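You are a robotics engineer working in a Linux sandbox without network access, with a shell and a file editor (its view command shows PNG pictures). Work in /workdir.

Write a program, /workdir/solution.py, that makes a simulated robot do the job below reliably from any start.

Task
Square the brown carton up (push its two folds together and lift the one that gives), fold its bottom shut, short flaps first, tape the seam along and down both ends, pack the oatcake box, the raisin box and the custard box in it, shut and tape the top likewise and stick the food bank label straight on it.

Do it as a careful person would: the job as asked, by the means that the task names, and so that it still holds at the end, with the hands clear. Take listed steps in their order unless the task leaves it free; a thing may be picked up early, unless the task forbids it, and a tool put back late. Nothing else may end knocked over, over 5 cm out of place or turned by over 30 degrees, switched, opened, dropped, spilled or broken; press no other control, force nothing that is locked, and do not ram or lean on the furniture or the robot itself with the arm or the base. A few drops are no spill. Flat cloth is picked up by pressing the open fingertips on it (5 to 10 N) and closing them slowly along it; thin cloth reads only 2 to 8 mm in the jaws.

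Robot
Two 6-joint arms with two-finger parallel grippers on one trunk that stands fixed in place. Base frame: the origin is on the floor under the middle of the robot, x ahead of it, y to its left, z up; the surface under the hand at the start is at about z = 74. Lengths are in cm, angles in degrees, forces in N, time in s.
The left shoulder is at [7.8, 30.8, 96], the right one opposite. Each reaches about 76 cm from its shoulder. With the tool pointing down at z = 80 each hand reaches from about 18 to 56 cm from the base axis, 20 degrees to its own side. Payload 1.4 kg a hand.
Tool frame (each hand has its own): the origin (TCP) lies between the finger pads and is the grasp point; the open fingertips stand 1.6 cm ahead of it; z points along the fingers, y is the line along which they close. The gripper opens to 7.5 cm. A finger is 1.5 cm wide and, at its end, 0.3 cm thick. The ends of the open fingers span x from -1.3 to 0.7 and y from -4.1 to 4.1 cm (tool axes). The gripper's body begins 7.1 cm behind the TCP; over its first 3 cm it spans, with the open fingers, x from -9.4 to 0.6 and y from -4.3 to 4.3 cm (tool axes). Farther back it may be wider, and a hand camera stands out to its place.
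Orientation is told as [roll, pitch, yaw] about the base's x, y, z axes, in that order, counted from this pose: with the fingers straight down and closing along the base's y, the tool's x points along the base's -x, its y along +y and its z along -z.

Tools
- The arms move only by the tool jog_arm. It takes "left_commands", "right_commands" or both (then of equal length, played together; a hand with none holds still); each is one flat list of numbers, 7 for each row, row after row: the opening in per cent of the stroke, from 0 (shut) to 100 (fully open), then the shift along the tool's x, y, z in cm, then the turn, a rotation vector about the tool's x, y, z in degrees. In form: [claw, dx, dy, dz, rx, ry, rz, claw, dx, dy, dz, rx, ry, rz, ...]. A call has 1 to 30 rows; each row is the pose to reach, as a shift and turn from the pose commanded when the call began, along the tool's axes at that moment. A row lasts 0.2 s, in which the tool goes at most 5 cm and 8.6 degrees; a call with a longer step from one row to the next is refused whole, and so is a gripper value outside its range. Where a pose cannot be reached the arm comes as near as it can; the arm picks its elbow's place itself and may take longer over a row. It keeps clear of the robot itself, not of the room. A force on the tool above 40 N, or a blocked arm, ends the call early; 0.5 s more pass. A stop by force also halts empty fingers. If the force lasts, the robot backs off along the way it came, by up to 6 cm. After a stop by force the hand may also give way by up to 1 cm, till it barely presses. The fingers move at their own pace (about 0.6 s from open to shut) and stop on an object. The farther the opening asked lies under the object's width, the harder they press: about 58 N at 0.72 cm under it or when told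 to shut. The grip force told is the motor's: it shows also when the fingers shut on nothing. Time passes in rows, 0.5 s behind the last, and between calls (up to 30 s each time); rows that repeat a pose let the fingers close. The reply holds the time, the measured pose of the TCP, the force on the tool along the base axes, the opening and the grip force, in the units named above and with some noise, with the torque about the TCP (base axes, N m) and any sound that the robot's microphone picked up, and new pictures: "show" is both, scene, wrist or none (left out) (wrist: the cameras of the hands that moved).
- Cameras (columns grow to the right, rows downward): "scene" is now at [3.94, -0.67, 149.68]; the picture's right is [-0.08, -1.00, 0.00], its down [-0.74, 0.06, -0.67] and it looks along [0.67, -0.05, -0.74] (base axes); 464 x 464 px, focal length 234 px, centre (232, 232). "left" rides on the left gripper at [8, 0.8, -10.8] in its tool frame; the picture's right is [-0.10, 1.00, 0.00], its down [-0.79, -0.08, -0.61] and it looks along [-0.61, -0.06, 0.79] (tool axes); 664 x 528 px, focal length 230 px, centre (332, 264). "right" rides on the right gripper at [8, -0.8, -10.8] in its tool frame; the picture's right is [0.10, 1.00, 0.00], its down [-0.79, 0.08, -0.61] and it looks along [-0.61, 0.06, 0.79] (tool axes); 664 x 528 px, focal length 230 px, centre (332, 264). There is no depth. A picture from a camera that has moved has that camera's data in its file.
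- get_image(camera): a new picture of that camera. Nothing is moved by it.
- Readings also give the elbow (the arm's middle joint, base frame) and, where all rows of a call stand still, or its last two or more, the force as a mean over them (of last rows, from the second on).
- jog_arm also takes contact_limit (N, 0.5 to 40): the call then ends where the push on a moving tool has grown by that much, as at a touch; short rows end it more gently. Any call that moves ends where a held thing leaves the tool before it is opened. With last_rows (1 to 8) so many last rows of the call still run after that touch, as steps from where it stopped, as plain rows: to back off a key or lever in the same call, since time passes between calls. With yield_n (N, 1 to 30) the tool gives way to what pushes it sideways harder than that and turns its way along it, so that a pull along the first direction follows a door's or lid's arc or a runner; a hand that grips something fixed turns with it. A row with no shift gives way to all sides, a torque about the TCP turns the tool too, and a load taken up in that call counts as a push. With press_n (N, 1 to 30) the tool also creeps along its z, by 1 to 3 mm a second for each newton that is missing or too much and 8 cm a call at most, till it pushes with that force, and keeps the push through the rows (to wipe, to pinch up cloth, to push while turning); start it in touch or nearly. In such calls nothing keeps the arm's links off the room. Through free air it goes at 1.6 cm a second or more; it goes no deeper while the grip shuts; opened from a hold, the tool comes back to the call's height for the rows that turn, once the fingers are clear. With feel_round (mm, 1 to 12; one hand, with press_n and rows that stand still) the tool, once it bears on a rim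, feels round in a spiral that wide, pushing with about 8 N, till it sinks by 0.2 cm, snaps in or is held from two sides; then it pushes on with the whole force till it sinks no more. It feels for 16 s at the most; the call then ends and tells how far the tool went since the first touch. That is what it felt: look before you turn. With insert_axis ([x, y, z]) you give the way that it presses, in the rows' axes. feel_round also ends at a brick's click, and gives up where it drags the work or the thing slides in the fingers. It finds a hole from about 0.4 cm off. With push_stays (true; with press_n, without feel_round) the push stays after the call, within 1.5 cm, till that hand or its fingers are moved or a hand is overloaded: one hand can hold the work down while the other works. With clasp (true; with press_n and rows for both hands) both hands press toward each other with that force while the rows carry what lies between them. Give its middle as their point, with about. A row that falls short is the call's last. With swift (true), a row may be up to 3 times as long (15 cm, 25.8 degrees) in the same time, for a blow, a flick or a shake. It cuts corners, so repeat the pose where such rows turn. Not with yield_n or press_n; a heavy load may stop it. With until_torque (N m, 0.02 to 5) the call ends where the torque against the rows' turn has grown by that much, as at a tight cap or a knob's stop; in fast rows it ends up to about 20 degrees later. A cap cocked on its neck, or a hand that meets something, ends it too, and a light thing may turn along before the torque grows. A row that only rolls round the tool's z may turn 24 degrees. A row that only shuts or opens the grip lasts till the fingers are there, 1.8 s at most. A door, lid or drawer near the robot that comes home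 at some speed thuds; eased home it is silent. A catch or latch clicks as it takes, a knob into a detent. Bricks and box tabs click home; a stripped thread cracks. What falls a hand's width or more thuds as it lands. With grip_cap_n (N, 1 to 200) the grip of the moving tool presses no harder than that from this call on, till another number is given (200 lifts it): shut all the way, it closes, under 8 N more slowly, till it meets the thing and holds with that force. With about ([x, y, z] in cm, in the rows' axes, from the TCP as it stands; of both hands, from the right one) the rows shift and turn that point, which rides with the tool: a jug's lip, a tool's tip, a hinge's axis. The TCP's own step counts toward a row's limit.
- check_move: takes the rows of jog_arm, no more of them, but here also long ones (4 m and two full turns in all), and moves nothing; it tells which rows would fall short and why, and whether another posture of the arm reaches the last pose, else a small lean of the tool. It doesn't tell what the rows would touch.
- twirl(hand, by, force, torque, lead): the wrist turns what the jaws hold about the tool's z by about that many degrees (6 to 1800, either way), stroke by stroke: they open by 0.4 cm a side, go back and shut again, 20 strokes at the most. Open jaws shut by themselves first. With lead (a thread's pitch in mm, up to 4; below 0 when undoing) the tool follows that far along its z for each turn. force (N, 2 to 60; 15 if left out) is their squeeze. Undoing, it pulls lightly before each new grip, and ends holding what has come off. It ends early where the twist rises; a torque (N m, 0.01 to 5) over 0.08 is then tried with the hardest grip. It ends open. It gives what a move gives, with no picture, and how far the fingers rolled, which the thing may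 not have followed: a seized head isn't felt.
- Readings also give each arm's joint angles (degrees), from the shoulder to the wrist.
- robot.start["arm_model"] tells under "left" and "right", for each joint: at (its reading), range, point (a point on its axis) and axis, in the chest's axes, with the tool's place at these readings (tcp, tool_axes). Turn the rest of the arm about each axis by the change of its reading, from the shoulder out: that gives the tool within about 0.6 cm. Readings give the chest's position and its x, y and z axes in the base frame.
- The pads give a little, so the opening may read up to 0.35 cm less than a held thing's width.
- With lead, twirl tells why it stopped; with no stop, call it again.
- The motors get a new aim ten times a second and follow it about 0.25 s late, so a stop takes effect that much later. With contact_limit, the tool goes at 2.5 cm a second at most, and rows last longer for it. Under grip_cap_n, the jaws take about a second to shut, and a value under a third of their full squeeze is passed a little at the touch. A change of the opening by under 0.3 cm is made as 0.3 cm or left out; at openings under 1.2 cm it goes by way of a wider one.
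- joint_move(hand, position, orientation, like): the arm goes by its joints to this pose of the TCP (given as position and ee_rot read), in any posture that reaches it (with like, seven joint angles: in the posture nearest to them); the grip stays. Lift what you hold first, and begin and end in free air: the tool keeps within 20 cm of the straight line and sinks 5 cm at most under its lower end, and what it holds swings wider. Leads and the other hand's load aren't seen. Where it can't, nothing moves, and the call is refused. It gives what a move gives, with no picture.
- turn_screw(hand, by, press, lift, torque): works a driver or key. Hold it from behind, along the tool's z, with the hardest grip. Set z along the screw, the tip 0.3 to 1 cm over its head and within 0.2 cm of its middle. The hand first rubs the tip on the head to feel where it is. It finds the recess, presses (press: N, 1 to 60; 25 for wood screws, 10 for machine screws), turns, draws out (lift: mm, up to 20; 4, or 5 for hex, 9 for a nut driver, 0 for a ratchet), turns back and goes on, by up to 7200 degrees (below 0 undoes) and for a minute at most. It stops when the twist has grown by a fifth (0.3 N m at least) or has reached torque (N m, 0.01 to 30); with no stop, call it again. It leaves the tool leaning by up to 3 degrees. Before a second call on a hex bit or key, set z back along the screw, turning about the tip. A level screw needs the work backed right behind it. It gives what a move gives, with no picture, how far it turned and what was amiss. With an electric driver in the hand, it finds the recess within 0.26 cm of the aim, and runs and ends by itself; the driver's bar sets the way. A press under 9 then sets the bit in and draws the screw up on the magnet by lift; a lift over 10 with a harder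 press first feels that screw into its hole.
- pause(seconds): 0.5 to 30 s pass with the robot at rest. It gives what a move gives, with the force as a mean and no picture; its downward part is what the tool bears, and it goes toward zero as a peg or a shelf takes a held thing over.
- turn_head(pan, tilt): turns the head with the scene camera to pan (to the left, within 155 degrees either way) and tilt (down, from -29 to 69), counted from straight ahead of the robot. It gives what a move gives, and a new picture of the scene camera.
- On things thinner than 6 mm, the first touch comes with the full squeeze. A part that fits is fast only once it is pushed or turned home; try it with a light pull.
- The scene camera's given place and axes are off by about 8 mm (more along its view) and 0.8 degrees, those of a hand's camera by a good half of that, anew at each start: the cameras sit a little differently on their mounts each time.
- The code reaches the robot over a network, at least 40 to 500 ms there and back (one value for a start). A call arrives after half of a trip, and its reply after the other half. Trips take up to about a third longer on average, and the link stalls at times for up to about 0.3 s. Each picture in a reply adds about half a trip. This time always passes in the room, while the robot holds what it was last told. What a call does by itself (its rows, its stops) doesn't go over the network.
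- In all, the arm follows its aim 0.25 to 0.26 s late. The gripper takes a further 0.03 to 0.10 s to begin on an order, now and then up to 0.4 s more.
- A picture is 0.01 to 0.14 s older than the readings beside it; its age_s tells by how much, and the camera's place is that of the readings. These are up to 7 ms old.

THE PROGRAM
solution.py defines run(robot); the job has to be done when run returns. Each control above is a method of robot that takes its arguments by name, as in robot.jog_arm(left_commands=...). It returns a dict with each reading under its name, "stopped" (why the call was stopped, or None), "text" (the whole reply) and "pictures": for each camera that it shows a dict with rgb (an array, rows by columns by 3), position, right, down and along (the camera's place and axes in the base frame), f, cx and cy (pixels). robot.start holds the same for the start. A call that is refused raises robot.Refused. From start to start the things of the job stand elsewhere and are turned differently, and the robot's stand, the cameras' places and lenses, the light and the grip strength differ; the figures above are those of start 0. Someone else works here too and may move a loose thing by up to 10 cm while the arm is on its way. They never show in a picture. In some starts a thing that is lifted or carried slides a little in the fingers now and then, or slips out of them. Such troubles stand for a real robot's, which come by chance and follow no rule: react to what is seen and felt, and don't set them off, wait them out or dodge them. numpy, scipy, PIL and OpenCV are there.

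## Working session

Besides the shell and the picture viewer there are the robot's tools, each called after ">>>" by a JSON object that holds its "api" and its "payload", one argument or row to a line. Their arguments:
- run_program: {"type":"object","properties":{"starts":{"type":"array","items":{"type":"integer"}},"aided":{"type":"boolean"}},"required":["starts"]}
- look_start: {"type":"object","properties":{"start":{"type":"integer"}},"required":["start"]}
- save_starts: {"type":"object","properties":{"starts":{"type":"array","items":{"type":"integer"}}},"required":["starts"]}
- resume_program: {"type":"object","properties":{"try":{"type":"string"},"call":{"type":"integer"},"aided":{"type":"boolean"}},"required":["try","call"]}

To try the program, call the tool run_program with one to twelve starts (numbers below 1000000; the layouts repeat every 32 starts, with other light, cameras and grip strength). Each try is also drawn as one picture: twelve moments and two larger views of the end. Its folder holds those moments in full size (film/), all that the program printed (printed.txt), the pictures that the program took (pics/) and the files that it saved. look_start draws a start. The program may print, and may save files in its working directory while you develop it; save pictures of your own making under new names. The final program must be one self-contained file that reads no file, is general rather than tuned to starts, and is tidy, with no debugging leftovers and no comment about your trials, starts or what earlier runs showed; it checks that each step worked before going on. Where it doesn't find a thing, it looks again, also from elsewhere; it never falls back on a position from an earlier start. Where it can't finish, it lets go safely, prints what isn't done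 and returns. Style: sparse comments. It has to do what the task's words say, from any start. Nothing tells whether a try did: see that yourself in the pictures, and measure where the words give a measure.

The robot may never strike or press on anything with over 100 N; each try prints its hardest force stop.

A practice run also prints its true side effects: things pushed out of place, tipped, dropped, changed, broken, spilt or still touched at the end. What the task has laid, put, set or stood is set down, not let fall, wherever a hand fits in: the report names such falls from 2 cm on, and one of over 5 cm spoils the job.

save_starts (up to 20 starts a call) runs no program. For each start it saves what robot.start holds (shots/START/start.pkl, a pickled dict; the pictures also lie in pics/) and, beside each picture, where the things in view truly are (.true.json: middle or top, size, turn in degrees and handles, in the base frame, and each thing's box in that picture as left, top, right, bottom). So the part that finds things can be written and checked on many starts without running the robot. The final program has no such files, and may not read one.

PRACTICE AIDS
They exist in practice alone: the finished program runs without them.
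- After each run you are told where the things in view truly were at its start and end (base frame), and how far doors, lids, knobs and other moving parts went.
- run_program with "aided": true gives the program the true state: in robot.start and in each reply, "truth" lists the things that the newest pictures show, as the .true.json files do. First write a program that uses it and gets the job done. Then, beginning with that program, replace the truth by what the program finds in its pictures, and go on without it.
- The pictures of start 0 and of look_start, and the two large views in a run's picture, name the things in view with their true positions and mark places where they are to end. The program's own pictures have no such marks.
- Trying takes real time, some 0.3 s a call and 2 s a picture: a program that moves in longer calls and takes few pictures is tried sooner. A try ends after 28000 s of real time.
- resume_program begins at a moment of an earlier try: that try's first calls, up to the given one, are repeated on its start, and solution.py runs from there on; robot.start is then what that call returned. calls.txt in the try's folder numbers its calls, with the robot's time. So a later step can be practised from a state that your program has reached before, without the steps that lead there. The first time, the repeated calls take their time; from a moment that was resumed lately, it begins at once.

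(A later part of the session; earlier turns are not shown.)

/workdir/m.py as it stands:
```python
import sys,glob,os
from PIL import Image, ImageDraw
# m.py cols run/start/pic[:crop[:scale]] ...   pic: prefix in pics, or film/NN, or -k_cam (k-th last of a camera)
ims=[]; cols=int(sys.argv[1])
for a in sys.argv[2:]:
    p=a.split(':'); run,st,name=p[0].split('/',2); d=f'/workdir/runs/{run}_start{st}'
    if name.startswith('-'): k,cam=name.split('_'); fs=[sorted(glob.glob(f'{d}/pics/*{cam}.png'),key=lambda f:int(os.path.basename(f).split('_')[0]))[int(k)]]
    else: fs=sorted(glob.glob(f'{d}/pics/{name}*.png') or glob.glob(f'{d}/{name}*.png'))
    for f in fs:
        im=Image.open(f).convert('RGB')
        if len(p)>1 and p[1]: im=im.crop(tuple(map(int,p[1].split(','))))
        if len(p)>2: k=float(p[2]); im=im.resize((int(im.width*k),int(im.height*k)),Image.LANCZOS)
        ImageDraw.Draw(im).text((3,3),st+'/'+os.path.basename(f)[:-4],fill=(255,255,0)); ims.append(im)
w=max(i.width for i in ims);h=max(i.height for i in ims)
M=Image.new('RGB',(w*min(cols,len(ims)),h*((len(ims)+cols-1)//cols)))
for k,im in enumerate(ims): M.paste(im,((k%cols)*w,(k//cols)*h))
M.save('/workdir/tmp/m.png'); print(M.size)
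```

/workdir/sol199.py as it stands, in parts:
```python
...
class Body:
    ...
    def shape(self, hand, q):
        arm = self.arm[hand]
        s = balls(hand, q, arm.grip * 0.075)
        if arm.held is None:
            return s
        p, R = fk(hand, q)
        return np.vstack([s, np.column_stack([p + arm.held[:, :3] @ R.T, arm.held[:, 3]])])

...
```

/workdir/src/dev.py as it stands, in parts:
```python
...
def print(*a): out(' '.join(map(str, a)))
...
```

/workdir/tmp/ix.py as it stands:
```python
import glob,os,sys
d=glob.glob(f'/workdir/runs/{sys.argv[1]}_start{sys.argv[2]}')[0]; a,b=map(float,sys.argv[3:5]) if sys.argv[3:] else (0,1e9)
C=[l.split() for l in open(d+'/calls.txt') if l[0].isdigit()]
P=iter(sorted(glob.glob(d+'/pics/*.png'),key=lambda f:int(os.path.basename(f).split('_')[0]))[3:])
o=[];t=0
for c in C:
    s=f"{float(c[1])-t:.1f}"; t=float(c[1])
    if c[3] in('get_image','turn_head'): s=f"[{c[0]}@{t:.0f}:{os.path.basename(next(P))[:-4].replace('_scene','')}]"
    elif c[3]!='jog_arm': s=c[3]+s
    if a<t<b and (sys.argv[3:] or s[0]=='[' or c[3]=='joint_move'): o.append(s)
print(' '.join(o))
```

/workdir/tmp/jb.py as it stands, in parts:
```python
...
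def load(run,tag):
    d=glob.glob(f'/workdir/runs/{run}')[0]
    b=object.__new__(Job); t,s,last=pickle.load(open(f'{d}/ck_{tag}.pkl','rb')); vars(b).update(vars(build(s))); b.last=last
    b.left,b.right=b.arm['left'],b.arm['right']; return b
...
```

View /workdir/tmp/m.png

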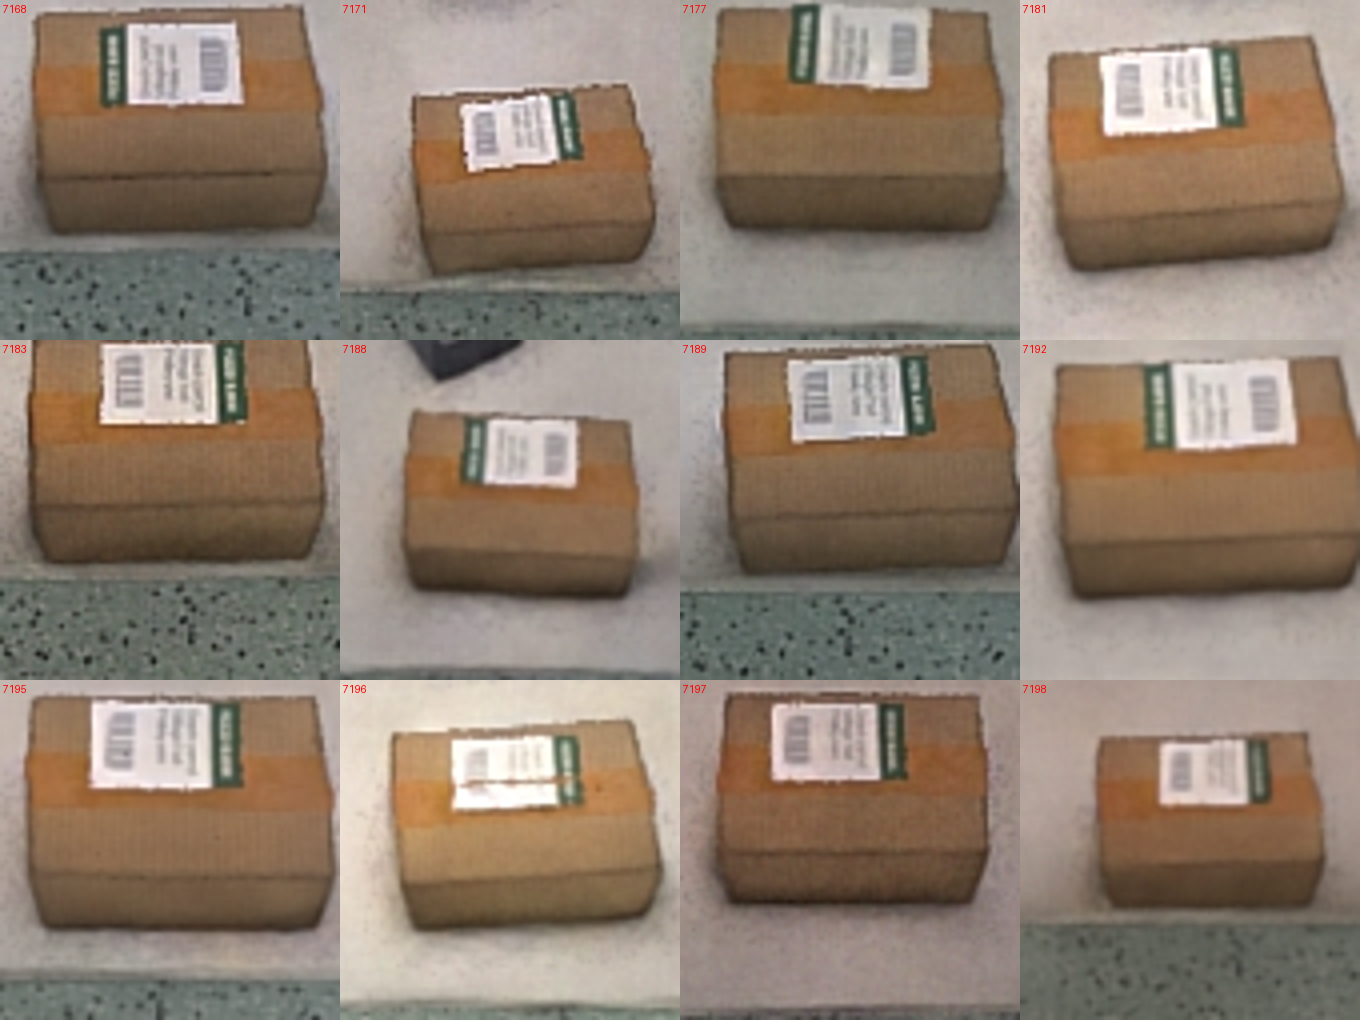

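```bash
cd /workdir && python3 tmp/ix.py 200 7196; ls runs/200_start7196/film; sed -n 1868,2083p solution.py
```

```text
[2@4:002] [3@5:003] [4@6:004] [5@7:005] [8@14:009_left] [18@35:022] [21@41:026_left] [31@60:039] [34@66:043_left] [47@90:060] [48@91:061] [49@92:062] [51@98:065] [57@113:073] [59@120:076] [66@133:084] [69@142:088] [73@161:093] [77@174:098] [78@175:099] [80@182:101] [89@211:112] [90@212:113] [92@219:115] [111@253:136] [112@254:137] [113@256:138] [115@264:140] [140@306:167] [141@308:168] [143@314:170] [168@358:197] [169@360:198] [170@361:199] [172@367:201] [178@378:207_right] [190@401:220_left] [215@460:248_right] [217@466:250] [218@467:251] [219@468:252] [221@474:254] [229@493:262] [231@499:264] [240@518:273] [242@524:275] [251@544:284] [253@551:286] [260@563:293_right] joint_move1.2 [272@588:306] [274@593:308_right] [289@621:324] [290@622:325] [292@628:327] [297@638:332_right] [309@660:344_left] [337@722:374_right] [339@728:376] [340@729:377] [341@730:378] [343@736:380] [352@757:389] [353@758:390] [355@765:392] [364@790:401] [365@791:402] [366@792:403] [369@797:406_left] [381@820:418] [391@839:428_left] [393@845:430] [396@849:433_left] [408@872:445] [418@892:455_left] [420@897:457] [423@904:460_left] [430@920:467] [438@935:475_left] [440@940:477] [441@941:478] [443@948:480] [462@982:499] [463@984:500] [464@985:501] [466@992:503] [494@1039:531] [495@1040:532] [497@1047:534] [522@1090:559] [523@1091:560] [524@1092:561] [526@1098:563] [532@1110:569_right] [543@1130:580_left] [566@1186:604_right] [568@1192:606] [569@1193:607] [570@1194:608] [572@1200:610] [580@1219:618] [582@1225:620] [590@1244:628] [592@1250:630] [598@1267:636] [600@1273:638] [606@1284:644_right] [619@1307:657_left] [647@1370:686_right] [649@1376:688] [650@1377:689] [652@1382:691_left] [664@1402:703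] [676@1437:715] [678@1443:717] [687@1469:726] [689@1474:728_right] [696@1488:735] [697@1489:736]
00_0s.png
01_254s.png
02_581s.png
03_757s.png
04_920s.png
05_1039s.png
06_1098s.png
07_1244s.png
08_1273s.png
09_1377s.png
10_1469s.png
11_1490s.png
    # ------------------------------------------------------------ tape

    def confirm_gun(self, gun):
        return self.unmoved('tape gun', gun, self.peer('right').gun(Block(gun.at(6), 0, (36, 36, 6))), 3.8)

    def draw_gun(self, gun):
        """Draws a gun that the jaws can't get at to a handy place, with the fingertips on its roll; False if it is there already."""
        way = A(max(self.edge + 18, 46), -42, gun.hub[2]) - gun.hub
        if norm(way) < 6:
            return False
        way *= min(1, 16 / norm(way))
        top = Aim(gun.hub + Z * (gun.hub[2] - TABLE) + unit(way), lean(heading(gun.hub - A(6, -30, 0)), 15), grip=0)
        top = eased('right', top, 60)
        end = top.but(way)
        self.travel(right=top.but(unit(way) * 2 + Z * 6))
        self.go(right=top.but(Z * 1.5))
        self.steady('right')
        self.go(right=[top, top.but(f=-Z * 8), end.but(f=unit(way) * 5 - Z * 8), end, end.but(Z * 6)], step=1)
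        self.things['gun'] = Tumbled(gun.foot + way, gun.yaw, gun.lie)
        self.survey()
        return True

    def swivel_gun(self, to):
        """Slides and turns the gun on the table toward a place, as far as the wrist allows."""
        def within_reach(t, turn):
            return all(swivel_aim(blend(gun, to, k, 360), turn).joints('right')[1] > 2 for k in np.linspace(0, t, 9))

        gun = self.things['gun']
        share, turn = next((way for way in product((1, 0.75, 0.5, 0.25), (0, 180)) if within_reach(*way)), (0, 0))
        if not share:
            if self.draw_gun(Tumbled(gun.at(*HUB), gun.yaw, (0, 0))):
                return
            raise Trouble('the tape gun is out of reach')
        way = [blend(gun, to, t, 360) for t in np.linspace(0, share, 5)]
        self.travel(right=swivel_aim(gun, turn, 8, 100))
        self.confirm_gun(gun)
        self.go(right=swivel_aim(gun, turn), step=2)
        self.go(right=swivel_aim(gun, turn, 0, 0), hold=3, grip_cap_n=200)
        if not 1.5 < self.right.width < 3.6:
            raise Trouble('missed the tape gun')
        self.go(right=[swivel_aim(place, turn, 0.5) for place in way] + [swivel_aim(way[-1], turn)], step=1, turn=3)
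        self.go(right=swivel_aim(way[-1], turn, 0, 100), hold=2)
        self.go(right=swivel_aim(way[-1], turn, 8))
        self.things['gun'] = way[-1]
        self.survey()

    def gun_slack(self, gun):
        return self.slack('right', [gun_aim(gun, up) for up in (0, 8)], 'gun')

    def gun_station(self, gun):
        """The nearest place for the gun where the hand can take it the way it tapes with."""
        places = [Gun(gun.foot + (x, y, 0), yaw) for x, y, yaw in product(range(-10, 7, 2), range(-10, 11, 2), range(20, 61, 5))]
        others = self.blocks('gun')[1:] + [Block(self.spot.foot, 0, (40, 54, 10))]
        for place in sorted(places, key=lambda g: norm(g.at(9.5) - gun.at(9.5)) + abs(g.yaw - gun.yaw) / 6):
            if place.at(-9)[0] > self.edge and self.gun_slack(place) > 3.5 and min(b.gap(place.rim()) for b in others) > 2:
                return place
        raise Trouble('no place to take the tape gun from')

    def grip_gun(self, gun, width):
        self.go(right=self.right.aim.but(grip=0), hold=4, grip_cap_n=200)
        if abs(self.right.width - width) > 1.1:
            raise Trouble('missed the tape gun')
        aim, rim = self.right.aim, gun.rim()
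        del self.things['gun']
        self.right.held = np.column_stack([(rim[:, :3] - aim.p) @ aim.R, rim[:, 3]])
        self.right.load = 4.5, (gun.at(10.3, 0, 2.1) - aim.p) @ aim.R

    def lay_gun(self, place, aim, *away):
        self.travel(right=aim.but(Z * 8), step=3, turn=6)
        self.go(right=[aim.but(Z * 3), aim.but(Z * 0.5)], step=1.2)
        self.right.held = self.right.load = self.put_down = None
        self.move(right=aim.but(Z * 0.2), step=1)
        self.move(right=aim.but(Z * 0.2, grip=away[0].grip), hold=3)
        self.things['gun'] = place
        self.go(right=away, step=1.5)

    def fetch_plan(self, gun):
        """How to take a fallen gun and where to set it: from its wrong side onto its edge, from there onto its right side, and then back."""
        def rating(aim, place):
            room = min(place.rim()[:, 0].min() - self.edge - 5, *(b.gap(place.rim()) - 3 for b in self.blocks('gun')[1:]))
            room = min(room, self.slack('right', carried_aims(gun, aim, place), 'gun'), 0.5 if place.lie[0] == 180 else 3)
            return room + reach[aim] - norm(place.hub - self.gun_home.at(6)) / 20

        goals = {0: [(40, (0, 0))], 90: [(65, (24, gun.lie[1]))], 180: [(-115, (267, 51)), (55, (180, 0))]}[gun.lie[0]]
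        reach = {aim: min(self.slack('right', [aim], 'gun'), 1) for aim in fallen_aims(gun)}
        places = [Tumbled((x, y, TABLE), yaw + by, lie) for (yaw, lie), x, y, by in product(goals, range(38, 60, 3), range(-52, -33, 4), (0, -15, 15))]
        return max(product(reach, places), key=lambda way: rating(*way))

    def fetch_gun(self, gun):
        if not any(self.slack('right', [aim], 'gun') > -1 and aim.R[2, 2] < -cos(31) for aim in fallen_aims(gun)) and self.draw_gun(gun):
            return
        self.travel(right=eased('right', self.fetch_plan(gun)[0].but(Z * 7)))
        gun = self.things['gun'] = self.peer('right').tumbled_gun(Block(gun.foot, 0, (44, 44, 10)), self.things['carton'], gun) or gun
        aim, place = self.fetch_plan(gun)
        above = eased('right', aim.but(Z * 7))
        self.travel(right=above)
        self.go(right=eased('right', aim.but(Z * 4.5)))
        self.steady('right')
        self.go(right=aim, step=1)
        self.grip_gun(gun, 5.4 if gun.lie[0] == 90 else 2.5)
        self.put_down = lambda: self.lay_gun(place, *carried_aims(gun, aim, place))
        self.go(right=above.but(grip=0), step=2)
        self.put_down()
        self.fallen = gun.lie[0] > 0
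        self.survey()

    def ready_gun(self):
        self.survey()
        self.gun_home = self.gun_home or self.things['gun']
        for _ in range(8):
            gun = self.things['gun']
            if self.fallen:
                self.fetch_gun(gun)
            elif self.gun_slack(gun) < 1:
                self.swivel_gun(self.gun_station(gun))
            else:
                return
        raise Trouble('the tape gun does not come to lie within reach')

    def stow_gun(self):
        """Leaves the gun as it was found."""
        for _ in range(3):
            self.survey()
            gun, home = self.things['gun'], self.gun_home
            if norm(gun.at(9.5) - home.at(9.5)) < 3 and abs(wrap(gun.yaw - home.yaw)) < 15:
                return
            self.swivel_gun(home)
        raise Trouble('the tape gun is not back in its place')

    def take_gun(self):
        gun = self.things['gun']
        self.travel(right=gun_aim(gun, 8))
        self.go(right=gun_aim(gun, 3.5))
        seen = self.confirm_gun(gun)
        self.go(right=gun_aim(seen, 3))
        self.steady('right')
        self.go(right=gun_aim(seen), step=1.2)
        place = seen if self.gun_slack(gun) > 2 else self.gun_station(gun)
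        self.grip_gun(seen, 2.5)
        self.put_down = lambda: self.lay_gun(place, gun_aim(place, 0, 0), gun_aim(place, 8))
        self.go(right=gun_aim(seen, 8, 0), step=2)

    def run_tape(self, carton):
        """Lays tape up the right end wall and along the seam to just past its middle."""
        def aim(y, *more):
            aside = np.interp(y, (1 - LONG, 2.5 - LONG, 3), A(0.1, 0.3, 0.46) * askew - (0.4, 0.45, 0.6))  # pressed on, the gun straightens
            return roller_aim(carton, self.hinge, roller, y, *more).but(carton.W @ X * aside)

        def roll(y, z, fy=0, fz=0, **options):
            self.go(hold_aim(carton, self.hinge, 0.4, 15, 0.6 * fy), aim(y, z, fy, fz), step=0.7, **options)
            at = carton.W.T @ (self.right.point(roller) - carton.at(z=self.hinge))
            return at[1:]

        roller, askew, low, off = GUN_GRIP.T @ (ROLLER - HANDLE), 0, max(-6.5, 5 - self.hinge), -LONG - 5
        beside = aim(off - 4, 6 - self.hinge).but(X * max(self.edge + 15 - carton.foot[0], 0))
        self.travel(right=beside.but(R=rotv(Y * 15) @ beside.R), step=3, turn=6)
        self.go(right=aim(off, 4.2), step=2.5)
        self.steady('right')
        seen = self.peer('left').roller(carton, self.hinge, off)
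        if seen is None:
            raise Trouble('the tape gun sits askew in the hand')
        roller, askew = self.right.R.T @ (seen - self.right.p), (seen - self.right.point(roller)) @ carton.W @ X
        self.go(right=aim(off + 0.7, low), step=2)
        self.steady('right')
        self.right.way_out = [aim(off, 0), aim(off - 1, 5)]
        for y in np.arange(off + 3, off + 9, 0.8):
            wall = roll(y, low, hold=1)[0]
            if y - wall > 1.3:
                break
        else:
            raise Trouble('the roller did not meet the wall')
        for press in (7, 9, 11):
            pressed = min(roll(wall, low, press)[0], wall + press / 6.5)
            roll(pressed, low, press)
            roll(pressed, -1, press)
            if re.search(r'heard:.*\brip', self.last['text']):
                break
            for at in ((wall - 1.5, -1), (wall - 1.5, low), (wall, low)):
                roll(*at)
        else:
            raise Trouble('the tape does not catch on the wall')
        for z in np.arange(-0.2, 4.5, 0.6):
            y, top = roll(wall, z, 2.5)
            if y > wall + 1.8:
                break
        else:
            raise Trouble('the roller did not get over the edge')
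        top = min(top, 1.6)
        roll(wall + 2.8, top + 0.5)
        self.steady('right', within=0.3)
        roll(wall + 2.8, top - 0.3, 0, -2)
        for y in (2.6, 2.4):
            top = roll(wall + y, top - 0.3, 0, -press - 0.8)[1] + 0.2
        if top < -0.7:
            raise Trouble('the roller slipped off the edge')
        self.right.way_out = []
        roll(wall + 14.4, top, 0.9, -press - 0.8)
        self.go(right=[aim(wall + 14.4, top), aim(wall + 13, top + 4), aim(wall + 4, top + 6)], step=1.2)

    def tape_end(self, second):
        self.ready_gun()
        carton = self.position(taped_end=second)
        self.hold(carton)
        self.take_gun()
        self.run_tape(carton)
        self.put_down()
        self.go([hold_aim(carton, self.hinge, 0.4), hold_aim(carton, self.hinge, 5)], step=1.2)
        self.travel(REST['left'], inspect_aim(carton, self.hinge))
        down, before = self.peer('right').tape_down(carton, self.hinge), self.form
        carton = self.find_carton(standing(self.hinge), before)
        along = min(self.sight.taped(carton, self.hinge + 0.3, side) for side in (-1, 1)[:1 + second])
        if along < 0.9 or down < 3:
            self.expect(carton, before)
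            raise Trouble('the tape does not cover the seam and the end')
        self.expect(carton, standing(self.hinge))
```

View /workdir/runs/200_start7196/film.png

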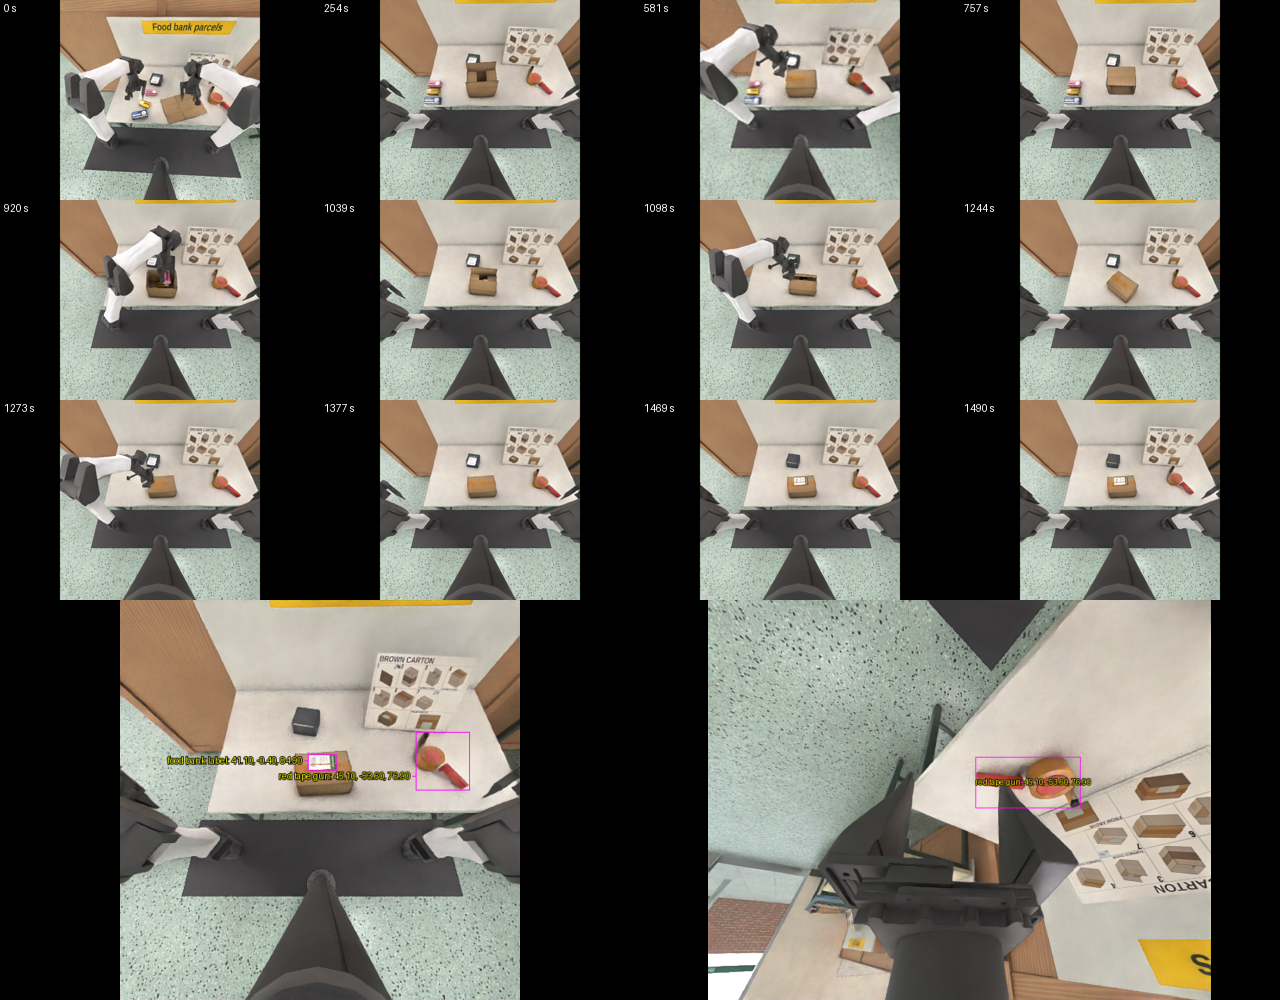

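```bash
cd /workdir && python3 m.py 3 200/7196/604_right 200/7196/686_right 200/7196/478:185,130,285,230:5 200/7196/606:185,140,285,240:5 200/7196/688:185,140,285,240:5 200/7196/736:185,140,285,240:5
```

```text
(1992, 1056)
```

View /workdir/tmp/m.png

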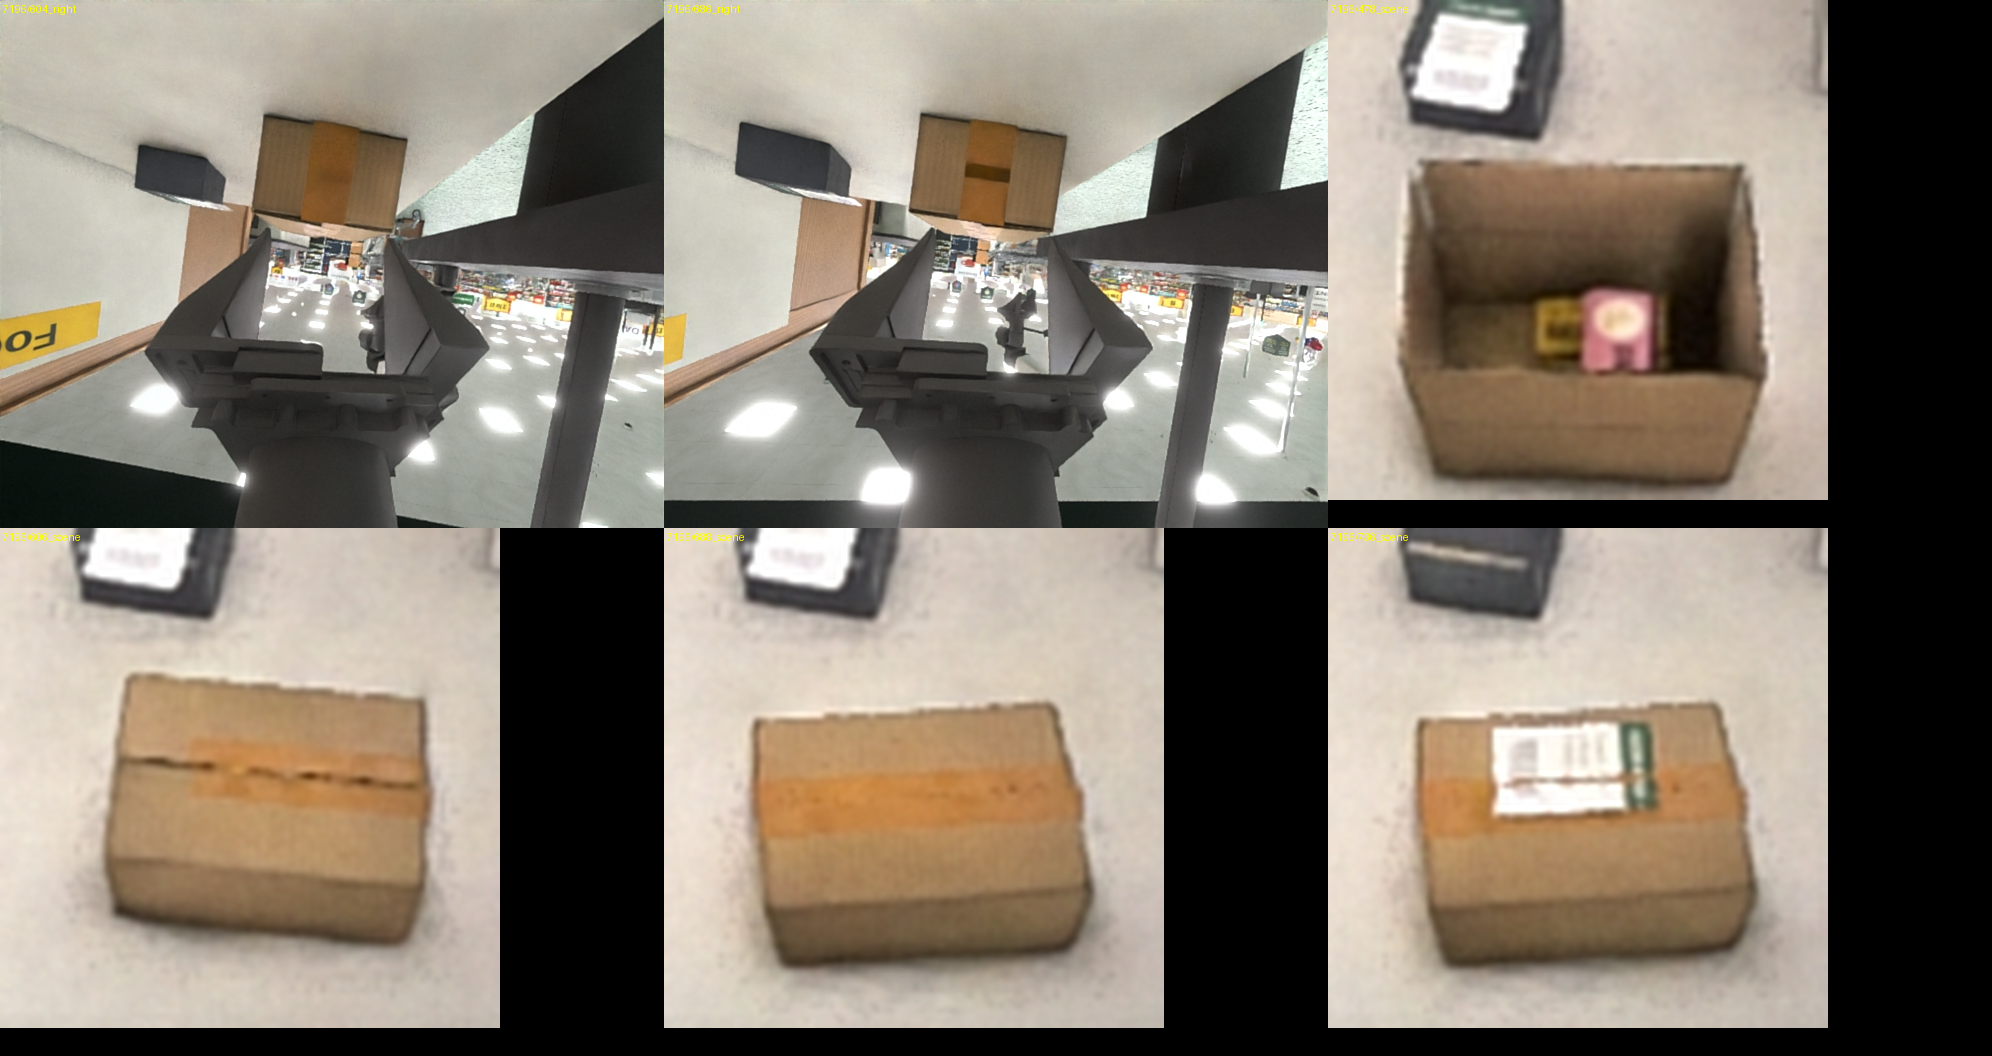

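```bash
cd /workdir && python3 tmp/lab.py 189 192 196 199 200 >/dev/null; python3 - <<'E'
import pickle,numpy as np
R=pickle.load(open('/workdir/tmp/lab.pkl','rb'))
D=np.array([r[2:] for r in R],float)  # s,c0yaw,seenyaw,ox,oy,c1yaw,skew,px,py
s,c0,sy,ox,oy,c1,sk,px,py=D.T
print(len(D),'px',px.mean(),px.std(),'skew',sk.mean(),sk.std())
def reg(y,names,cols,m=None):
    m=np.ones(len(y),bool) if m is None else m
    X=np.column_stack([np.ones(len(y))]+cols)[m]; y=y[m]
    b=np.linalg.lstsq(X,y,rcond=None)[0]; r=y-X@b
    H=X@np.linalg.pinv(X); loo=r/(1-np.diag(H))
    se=np.sqrt(np.diag(np.linalg.inv(X.T@X))*r.var()*len(y)/(len(y)-X.shape[1]))
    print(' '.join(f'{n}={v:.2f}±{e:.2f}' for n,v,e in zip(['c']+names,b,se)),f'| sd {y.std():.2f} -> loo {loo.std():.2f} max {loo.max():.2f} min {loo.min():.2f}')
reg(px,['ox'],[ox])
reg(px,['ox','s*sy'],[ox,s*sy])
reg(px,['ox','s*sy','s*oy','s'],[ox,s*sy,s*oy,s])
for k in(-1,1):
    reg(px,['ox','s*sy','s*oy'],[ox,s*sy,s*oy],s==k)
reg(sk,['s*ox','sy','s'],[s*ox,sy,s])
E
```

```text
59 px 3.429967832325171 0.4901208837585666 skew 0.040677966101695495 1.6925838881213733
c=3.25±0.08 ox=0.33±0.10 | sd 0.49 -> loo 0.47 max 0.93 min -1.29
c=3.23±0.08 ox=0.35±0.10 s*sy=-0.02±0.03 | sd 0.49 -> loo 0.48 max 0.89 min -1.46
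c=3.30±0.07 ox=0.36±0.08 s*sy=-0.00±0.02 s*oy=0.25±0.05 s=-0.12±0.05 | sd 0.49 -> loo 0.39 max 0.77 min -0.83
c=3.41±0.10 ox=0.36±0.12 s*sy=0.04±0.04 s*oy=0.24±0.08 | sd 0.50 -> loo 0.45 max 0.74 min -0.87
c=3.18±0.10 ox=0.38±0.12 s*sy=-0.02±0.03 s*oy=0.30±0.08 | sd 0.45 -> loo 0.39 max 0.77 min -1.03
c=0.10±0.22 s*ox=-0.71±0.38 sy=-0.07±0.10 s=0.22±0.30 | sd 1.69 -> loo 1.75 max 3.89 min -5.64
```

```bash
cd /workdir && sed -n 262,326p solution.py; sed -n 1258,1298p solution.py; for a in "200 7189" "200 7195" "199 6151" "199 6163" "199 6166" "199 6167" "199 6170"; do echo "== $a"; python3 tmp/ix.py $a | sed 's/\[[0-9]*@//g; s/\]//g'; done
```

```text
    def blocks(self, *without):
        return [self.table] + [b for name, b in self.things.items() if name not in without]

    def take(self, reply):
        self.last = reply
        for arm in self.arm.values():
            arm.read(reply)
        return reply

    def move(self, left=None, right=None, step=4.0, turn=7.5, hold=0, swing=False, **options):
        """Runs the hands through their aims together; False if the robot stopped short."""
        ways = {h: list(w) if isinstance(w, (list, tuple)) else [w]
                for h, w in zip(HANDS, (left, right)) if w is not None}
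        rows = {h: [] for h in ways}
        for k in range(max(map(len, ways.values()))):
            legs, count = {}, 1
            for h, way in ways.items():
                a, b = self.arm[h].aim, way[min(k, len(way) - 1)]
                b = b.but(grip=a.grip) if b.grip is None else b
                poses = [between(h, a, b, t, swing) for t in np.linspace(0, 1, 5 if swing else 2)]
                poses = [(m.point(TCP), m.R) for m in poses]
                length = sum(span(p, q, step, turn) for p, q in zip(poses, poses[1:]))
                legs[h], count = (a, b), max(count, int(np.ceil(max(length, norm(b.f - a.f) / 2.5))))
            for i in range(1, count + 1):
                for h, (a, b) in legs.items():
                    rows[h].append((*self.arm[h].command(between(h, a, b, i / count, swing)), b.grip))
        return self.play({h: r + r[-1:] * hold for h, r in rows.items()}, **options)

    def play(self, rows, **options):
        queue, at = [], {h: self.arm[h].sent for h in rows}
        for row in zip(*rows.values()):
            row = dict(zip(rows, row))
            count = int(max(span(at[h], row[h], 4.9, 8.4) for h in row)) + 1
            for t in np.arange(1, count + 1) / count:
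                queue.append({h: (at[h][0] + (p - at[h][0]) * t, at[h][1] @ rotv(logr(at[h][1].T @ R) * t), grip)
                              for h, (p, R, grip) in row.items()})
            at = row
        for i in range(0, len(queue), 30):
            part, commands = queue[i:i + 30], {}
            for h in rows:
                p, R = self.arm[h].sent
                commands[h + '_commands'] = [float(v) for row in part for v in
                                             (row[h][2], *(R.T @ (row[h][0] - p)), *logr(R.T @ row[h][1]))]
                self.arm[h].sent = part[-1][h][:2]
            try:
                reply = self.take(self.robot.jog_arm(**commands, **options))
            except self.robot.Refused:
                reply = {'stopped': 'refused', 'text': ''}
            lost = re.search(r'row (\d+) \((\w+) hand\): the held thing left', reply['text'])
            if lost and self.arm[lost[2]].loose:
                return self.play_on(queue[i + int(lost[1]) - 1:], **options)
            short = re.findall(r'short by ([\d.]+) cm and ([\d.]+) degrees', reply['text'])
            if reply['stopped'] or any(float(cm) > 1 or float(degrees) > 5 for cm, degrees in short):
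                for h in HANDS if reply['stopped'] else rows:
                    self.arm[h].settle(pressing=not reply['stopped'] and self.arm[h].aim.f.any())
                return False
        return True

    def play_on(self, queue, **options):
        """The jaws can't tell whether they hold paper or loose card, so such a stop means nothing."""
        rows = {h: [row.get(h, (*arm.sent, arm.grip)) for row in queue] for h, arm in self.arm.items()}
        for arm in self.arm.values():
            arm.sent = arm.p, arm.R
        return self.play(rows, **options)

    def check_loads(self):
        """Jaws that have lost their load shut within a moment."""
        for hand, arm in self.arm.items():
            if arm.load:
                self.wait(1.5)
                if arm.width < 1:
                    arm.held = arm.load = self.put_down = None
                    self.fallen |= hand == 'right'

    def back_off(self):
        """Sets down what a hand still holds and takes both hands clear."""
        self.check_loads()
        for hand, arm in self.arm.items():
            way, arm.way_out, arm.loose = arm.way_out, [], arm.loose and self.holder is not None
            if not way and norm(arm.p - REST[hand].p) > 4:
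                grip = arm.grip if arm.held is not None or arm.grip < 5 and arm.width < 0.15 else min(100, arm.width / 0.075 + 30)
                here = Aim(arm.p, arm.R, TCP, grip=grip)
                backward = -arm.R[:, 2] * (arm.held is None)
                options = [here.but(by) for by in (backward * 5 + Z * 3, backward * 2 + Z * 5, Z * 5, Z * 2)]
                way = [here, next((aim for aim in options if self.slack(hand, [aim], *self.things) > 0), here)]
            if way:
                self.move(**{hand: way}, step=1.2)
                self.align(arm)
        for _ in range(3):
            self.check_loads()
            try:
                return self.put_down and self.put_down()
            except Trouble as trouble:
                print(f'setting down: {trouble}')

    def attempt(self, step, *args, tries=10):
        for left in reversed(range(tries)):
            try:
                return step(*args)
            except (Trouble, self.robot.Refused, ValueError, LookupError, cv2.error) as trouble:
                print(f'{step.__name__}: {trouble}')
                self.back_off()
                if not left:
                    raise Trouble(trouble) from None


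== 200 7189
4:002 5:003 5:004 6:005 10:008_left 25:021 30:025_left 50:041 55:045_left 73:060 73:061 74:062 79:065 92:073 98:076 109:084 117:088 134:093 147:099 148:100 154:102 179:113 180:114 185:116 215:139 216:140 217:141 225:143 260:173 261:174 268:176 305:206 307:207 310:209_right 323:216 323:217 329:219 337:224_right 355:235_left 414:272_right 419:274 420:275 420:276 426:278 442:287 448:289 464:298 469:300 484:309 489:311 506:320 511:322 520:328_right 541:342_left joint_move0.8 595:374 600:376_right 628:391 633:393_right 658:406 662:408_right 678:417 682:419_right 712:434 718:436_right 744:451 749:453_right 778:468 778:469 784:471 791:475_right joint_move0.8 811:487 816:489_right 839:504 839:505 845:507 852:512_right 871:524_left 938:564_right 943:566 944:567 945:568 949:570 967:579 968:580 974:582 997:591 997:592 1001:595_left 1019:606 1035:616_left 1040:618 1045:620 1055:625 1061:628_left 1077:637_left 1082:639 1088:642_left 1102:651 1118:661_left 1123:663 1129:666_left 1146:677 1158:685_left 1163:687 1163:688 1168:690 1198:711 1199:712 1200:713 1206:715 1242:741 1244:742 1250:744 1286:771 1287:772 1287:773 1293:775 1300:779_right 1319:792_left 1377:827_right 1383:829 1383:830 1384:831 1389:833 1404:839 1408:841 1426:850 1431:852 1448:860 1453:862 1460:866_right 1478:877_left 1534:909_right 1539:911 1540:912 1544:914_left 1558:924 1588:936 1593:938 1616:947 1620:949_right 1634:956 1634:957
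== 200 7195
5:002 5:003 6:004 6:005 11:008_left 31:023 36:026_left 53:039 60:043_left 79:056 85:060_left 106:076 107:077 108:078 114:081 126:089 134:093 152:098 164:103 165:104 171:106 197:117 198:118 204:120 235:142 236:143 238:144 245:146 282:174 284:175 290:177 328:204 330:205 333:207_right 347:215 348:216 354:218 367:224 373:226 381:230_right 404:243_left 460:273_right 466:276 467:277 468:278 473:280 492:289 497:291 514:299 519:301 535:308 541:310 551:316_right joint_move0.9 581:330 587:332_right 612:348 613:349 619:351 629:357_right 652:369_left 706:397_right 712:399 713:400 713:401 717:403 737:412 738:413 744:415 767:424 768:425 772:428_left 790:438 807:448_left 812:450 818:452 831:460 835:463_left 854:473 871:483_left 876:485 883:488_left 901:499 913:507_left 918:509 919:510 925:512 957:533 958:534 959:535 965:537 1004:563 1006:564 1013:566 1050:592 1052:593 1052:594 1058:596 1066:600_right 1087:612_left 1144:642_right 1150:644 1150:645 1151:646 1157:648 1172:654 1178:656 1195:663 1200:665 1219:674 1225:676 1236:681 1242:683 1252:690_right joint_move1.0 1281:703 1287:705_right 1311:719 1312:720 1318:722 1326:727_right 1349:741_left 1405:770_right 1410:772 1411:773 1416:775_left 1435:787 1465:797 1470:799 1495:808 1499:810_right 1513:817 1514:818
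== 199 6151
4:002 5:003 5:004 6:005 11:008_left 29:024 33:027_left 50:040 56:044_left 76:060 77:061 77:062 83:065 95:073 101:076 112:084 120:088 137:093 149:098 149:099 155:101 181:112 182:113 187:115 222:143 222:144 224:145 231:147 263:173 265:174 270:176 283:183 289:185 328:216 329:217 333:219_right 345:226 345:227 351:229 359:234_right joint_move0.9 381:248 386:250_right 410:266 414:268_right 425:275 426:276 432:278 442:285_right 459:296_left 509:323_right 514:325 515:326 516:327 521:329 535:335 540:337 557:346 562:348 577:356 582:358 599:367 604:369 615:376_right 633:387_left 683:414_right 688:416 688:417 689:418 693:420 709:426 709:427 715:429 738:438 739:439 744:441 757:449 761:452_left 777:462 793:472_left 798:474 802:477_left 816:485 832:495_left 837:497 844:500_left 859:509 871:517_left 875:519 876:520 881:522 913:545 913:546 915:547 920:549 956:576 958:577 964:579 998:605 1000:606 1000:607 1005:609 1014:614_right 1031:625_left 1082:652_right 1087:654 1088:655 1088:656 1093:658 1111:667 1116:669 1131:675 1136:677 1152:684 1158:686 1168:693_right 1185:703_left 1237:731_right 1242:733 1243:734 1247:736_left 1263:747 1294:759 1299:761 1323:770 1326:772_right 1340:779 1340:780
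== 199 6163
4:002 5:003 5:004 5:005 11:009_left 27:021 32:025_left 48:038 53:041_left 71:057 71:058 72:059 78:062 90:070 96:073 106:081 114:085 130:090 142:095 142:096 148:098 173:109 174:110 179:112 206:133 206:134 208:135 215:137 246:164 248:165 254:167 287:194 288:195 289:196 294:198 304:205_right 324:219_left 379:253_right 384:256 384:257 385:258 390:260 404:266 408:268 424:277 429:279 444:286 449:288 459:295_right 479:308_left 532:340_right 537:342 538:343 538:344 542:346 559:354 560:355 566:357 587:366 588:367 592:370_left 606:380 621:390_left 626:392 630:395_left 642:402 657:412_left 662:414 668:417_left 683:425_left 687:427 690:430_left 706:441 717:449_left 721:451 722:452 727:454 755:475 755:476 756:477 762:479 794:503 795:504 802:506 834:531 835:532 835:533 840:535 850:542_right 869:555_left joint_move0.8 921:588 925:590_right 947:605 947:606 952:608 961:614_right 979:627_left 1034:660_right 1039:662 1039:663 1039:664 1044:666 1062:675 1066:677 1081:684 1086:686 1103:695 1109:697 1118:702 1124:704 1131:709_right 1146:718_left 1200:750_right 1206:752 1206:753 1211:755_right 1228:768 1255:778 1261:780 1283:789 1287:791_right 1299:798 1300:799
== 199 6166
5:002 5:003 6:004 6:005 12:009_left 31:023 38:027_left 59:041 66:045_left 84:058 85:059 114:080 115:081 122:084 135:091 141:093 154:101 162:105 180:110 195:116 196:117 202:119 229:130 230:131 236:133 267:154 268:155 270:156 277:158 318:189 320:190 326:192 366:219 368:220 371:222_right 385:229 386:230 391:232 407:241 413:243 425:250_right 451:265_left 514:299_right 520:301 520:302 521:303 527:305 543:312 549:314 567:323 573:325 591:334 597:336 609:343_right 633:358_left 696:390_right joint_move1.2 702:394 704:395 704:396 709:398 726:405 727:406 734:408 758:417 759:418 763:421_left 781:433 799:443_left 804:445 808:448_left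 828:457_left 834:459 838:462_left 856:471 873:481_left 878:483 882:486_left 900:496 913:504_left 918:506 919:507 925:509 956:528 957:529 958:530 964:532 1004:558 1006:559 1012:561 1055:591 1057:592 1057:593 1063:595 1072:600_right 1092:610_left 1157:645_right 1162:647 1163:648 1164:649 1169:651 1188:660 1194:662 1211:670 1217:672 1234:679 1239:681 1248:686_right 1269:698_left 1332:731_right joint_move1.2 1338:734 1339:735 1345:737 1360:745 1365:747_left 1381:756 1413:768 1420:770 1433:777 1439:779 1464:788 1468:790_right 1482:797 1482:798
== 199 6167
4:002 5:003 5:004 5:005 10:008_left 27:024 33:028_left 50:041 56:045_left 72:058 73:059 73:060 79:063 92:071 98:074 109:082 117:086 134:091 151:096 joint_move0.9 164:103 165:104 171:106 196:117 196:118 202:120 237:150 237:151 239:152 246:154 280:184 282:185 288:187 325:217 326:218 327:219 332:221 339:225_right 359:238_left 415:272_right joint_move0.8 421:276 422:277 422:278 428:280 444:289 449:291 465:300 470:302 487:311 492:313 500:317_right 521:331_left 556:352 560:354_right 589:370 594:372_right 618:386 624:388_right joint_move0.8 655:406 655:407 661:409 669:414_right 688:426_left 744:460_right 749:462 750:463 750:464 754:466 771:475 772:476 778:478 800:487 801:488 804:491_left 822:502 837:512_left 842:514 848:517_left 863:528 878:538_left 883:540 889:543_left 906:554 917:562_left 922:564 922:565 928:567 961:593 961:594 963:595 968:597 1004:624 1006:625 1012:627 1048:657 1050:658 1050:659 1055:661 1065:668_right 1083:680_left 1141:714_right 1146:716 1147:717 1147:718 1152:720 1169:729 1174:731 1191:740 1196:742 1212:751 1216:753 1231:761 1236:763 1246:770_right 1264:781_left 1323:815_right 1327:817 1328:818 1333:820_left 1351:834 1379:844 1384:846 1408:855 1411:857_right 1424:864 1424:865
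== 199 6170
4:002 4:003 5:004 5:005 11:009_left 30:024 35:027_left 54:044 61:048_left 80:064 81:065 82:066 88:069 102:077 108:080 119:088 127:092 144:097 158:103 158:104 164:106 190:117 190:118 196:120 225:142 225:143 227:144 234:146 268:174 269:175 275:177 312:206 314:207 318:209_right 331:217 335:219_right 347:226 347:227 352:229 360:233_right 380:247_left joint_move0.9 434:279 439:281_right 462:297 466:299_right 479:306 479:307 485:309 493:313_right 513:327_left 566:355_right 571:358 572:359 573:360 578:362 595:371 600:373 615:380 620:382 636:391 642:393 652:400_right 673:413_left 727:444_right 733:446 733:447 734:448 738:450 754:457 755:458 761:460 783:469 784:470 785:471 789:474_left 806:486 822:496_left 827:498 832:500 844:508 849:511_left 866:523 882:533_left 887:535 891:538_left 907:549 919:557_left 924:559 924:560 930:562 961:585 962:586 963:587 969:589 1007:618 1008:619 1014:621 1027:629 1033:631 1069:658 1070:659 1071:660 1076:662 1086:669_right 1104:680_left 1160:712_right 1165:714 1165:715 1166:716 1171:718 1189:727 1194:729 1211:738 1216:740 1232:747 1237:749 1247:756_right 1266:767_left 1321:798_right 1326:800 1327:801 1331:803_right 1349:816 1379:828 1385:830 1408:839 1412:841_right 1425:848 1425:849
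```

```bash
cd /workdir && C=":90,90,440,270:1.4"; python3 m.py 4 200/7189/374$C 200/7189/487$C 200/7189/620$C 200/7189/625$C 200/7195/056$C 200/7195/330$C 200/7195/703$C 200/7196/306$C 199/6151/248$C 199/6163/427$C 199/6163/588$C 199/6166/459$C 199/6167/352$C 199/6170/279$C
```

```text
(1956, 1004)
```

View /workdir/tmp/m.png

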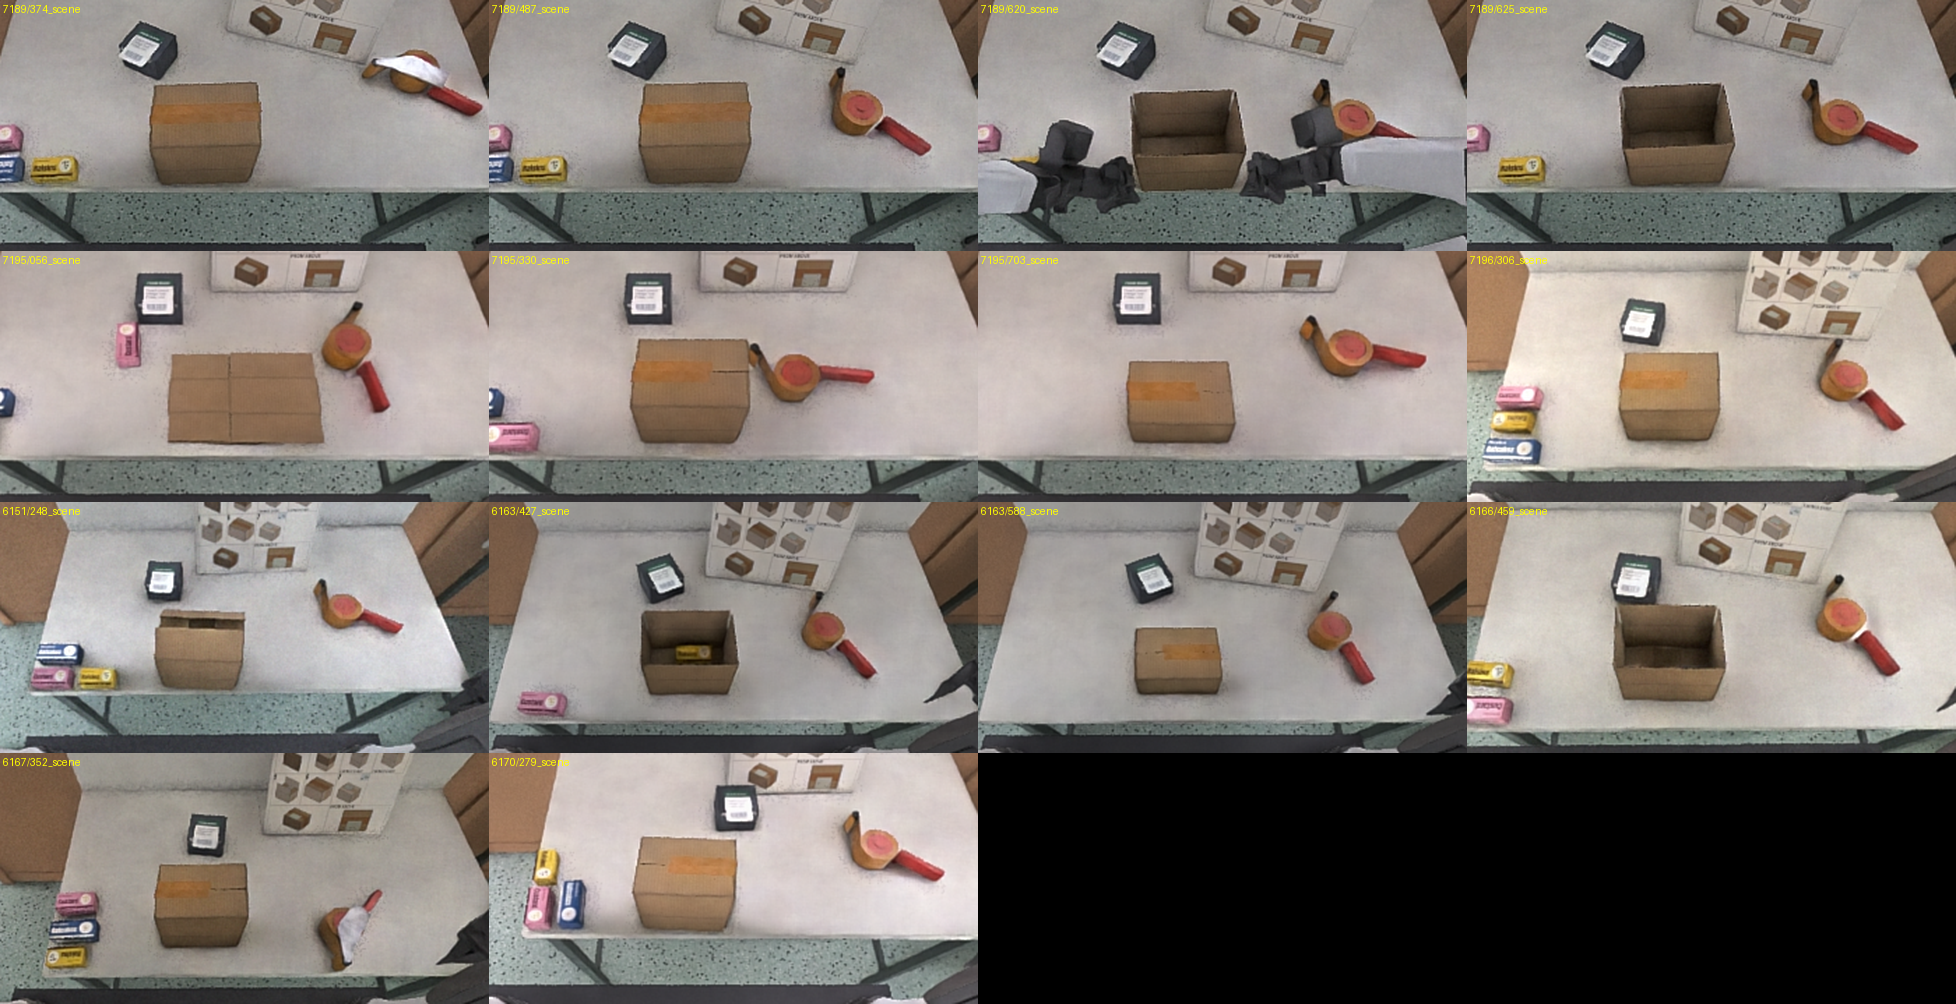

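```bash
cd /workdir && cmp solution.py sol199.py && cmp solution.py runs/200_start7196/solution.py && python3 -c "import solution; print('ok', solution.run)"
```

```text
ok <function run at 0x7fc143b04f40>
```

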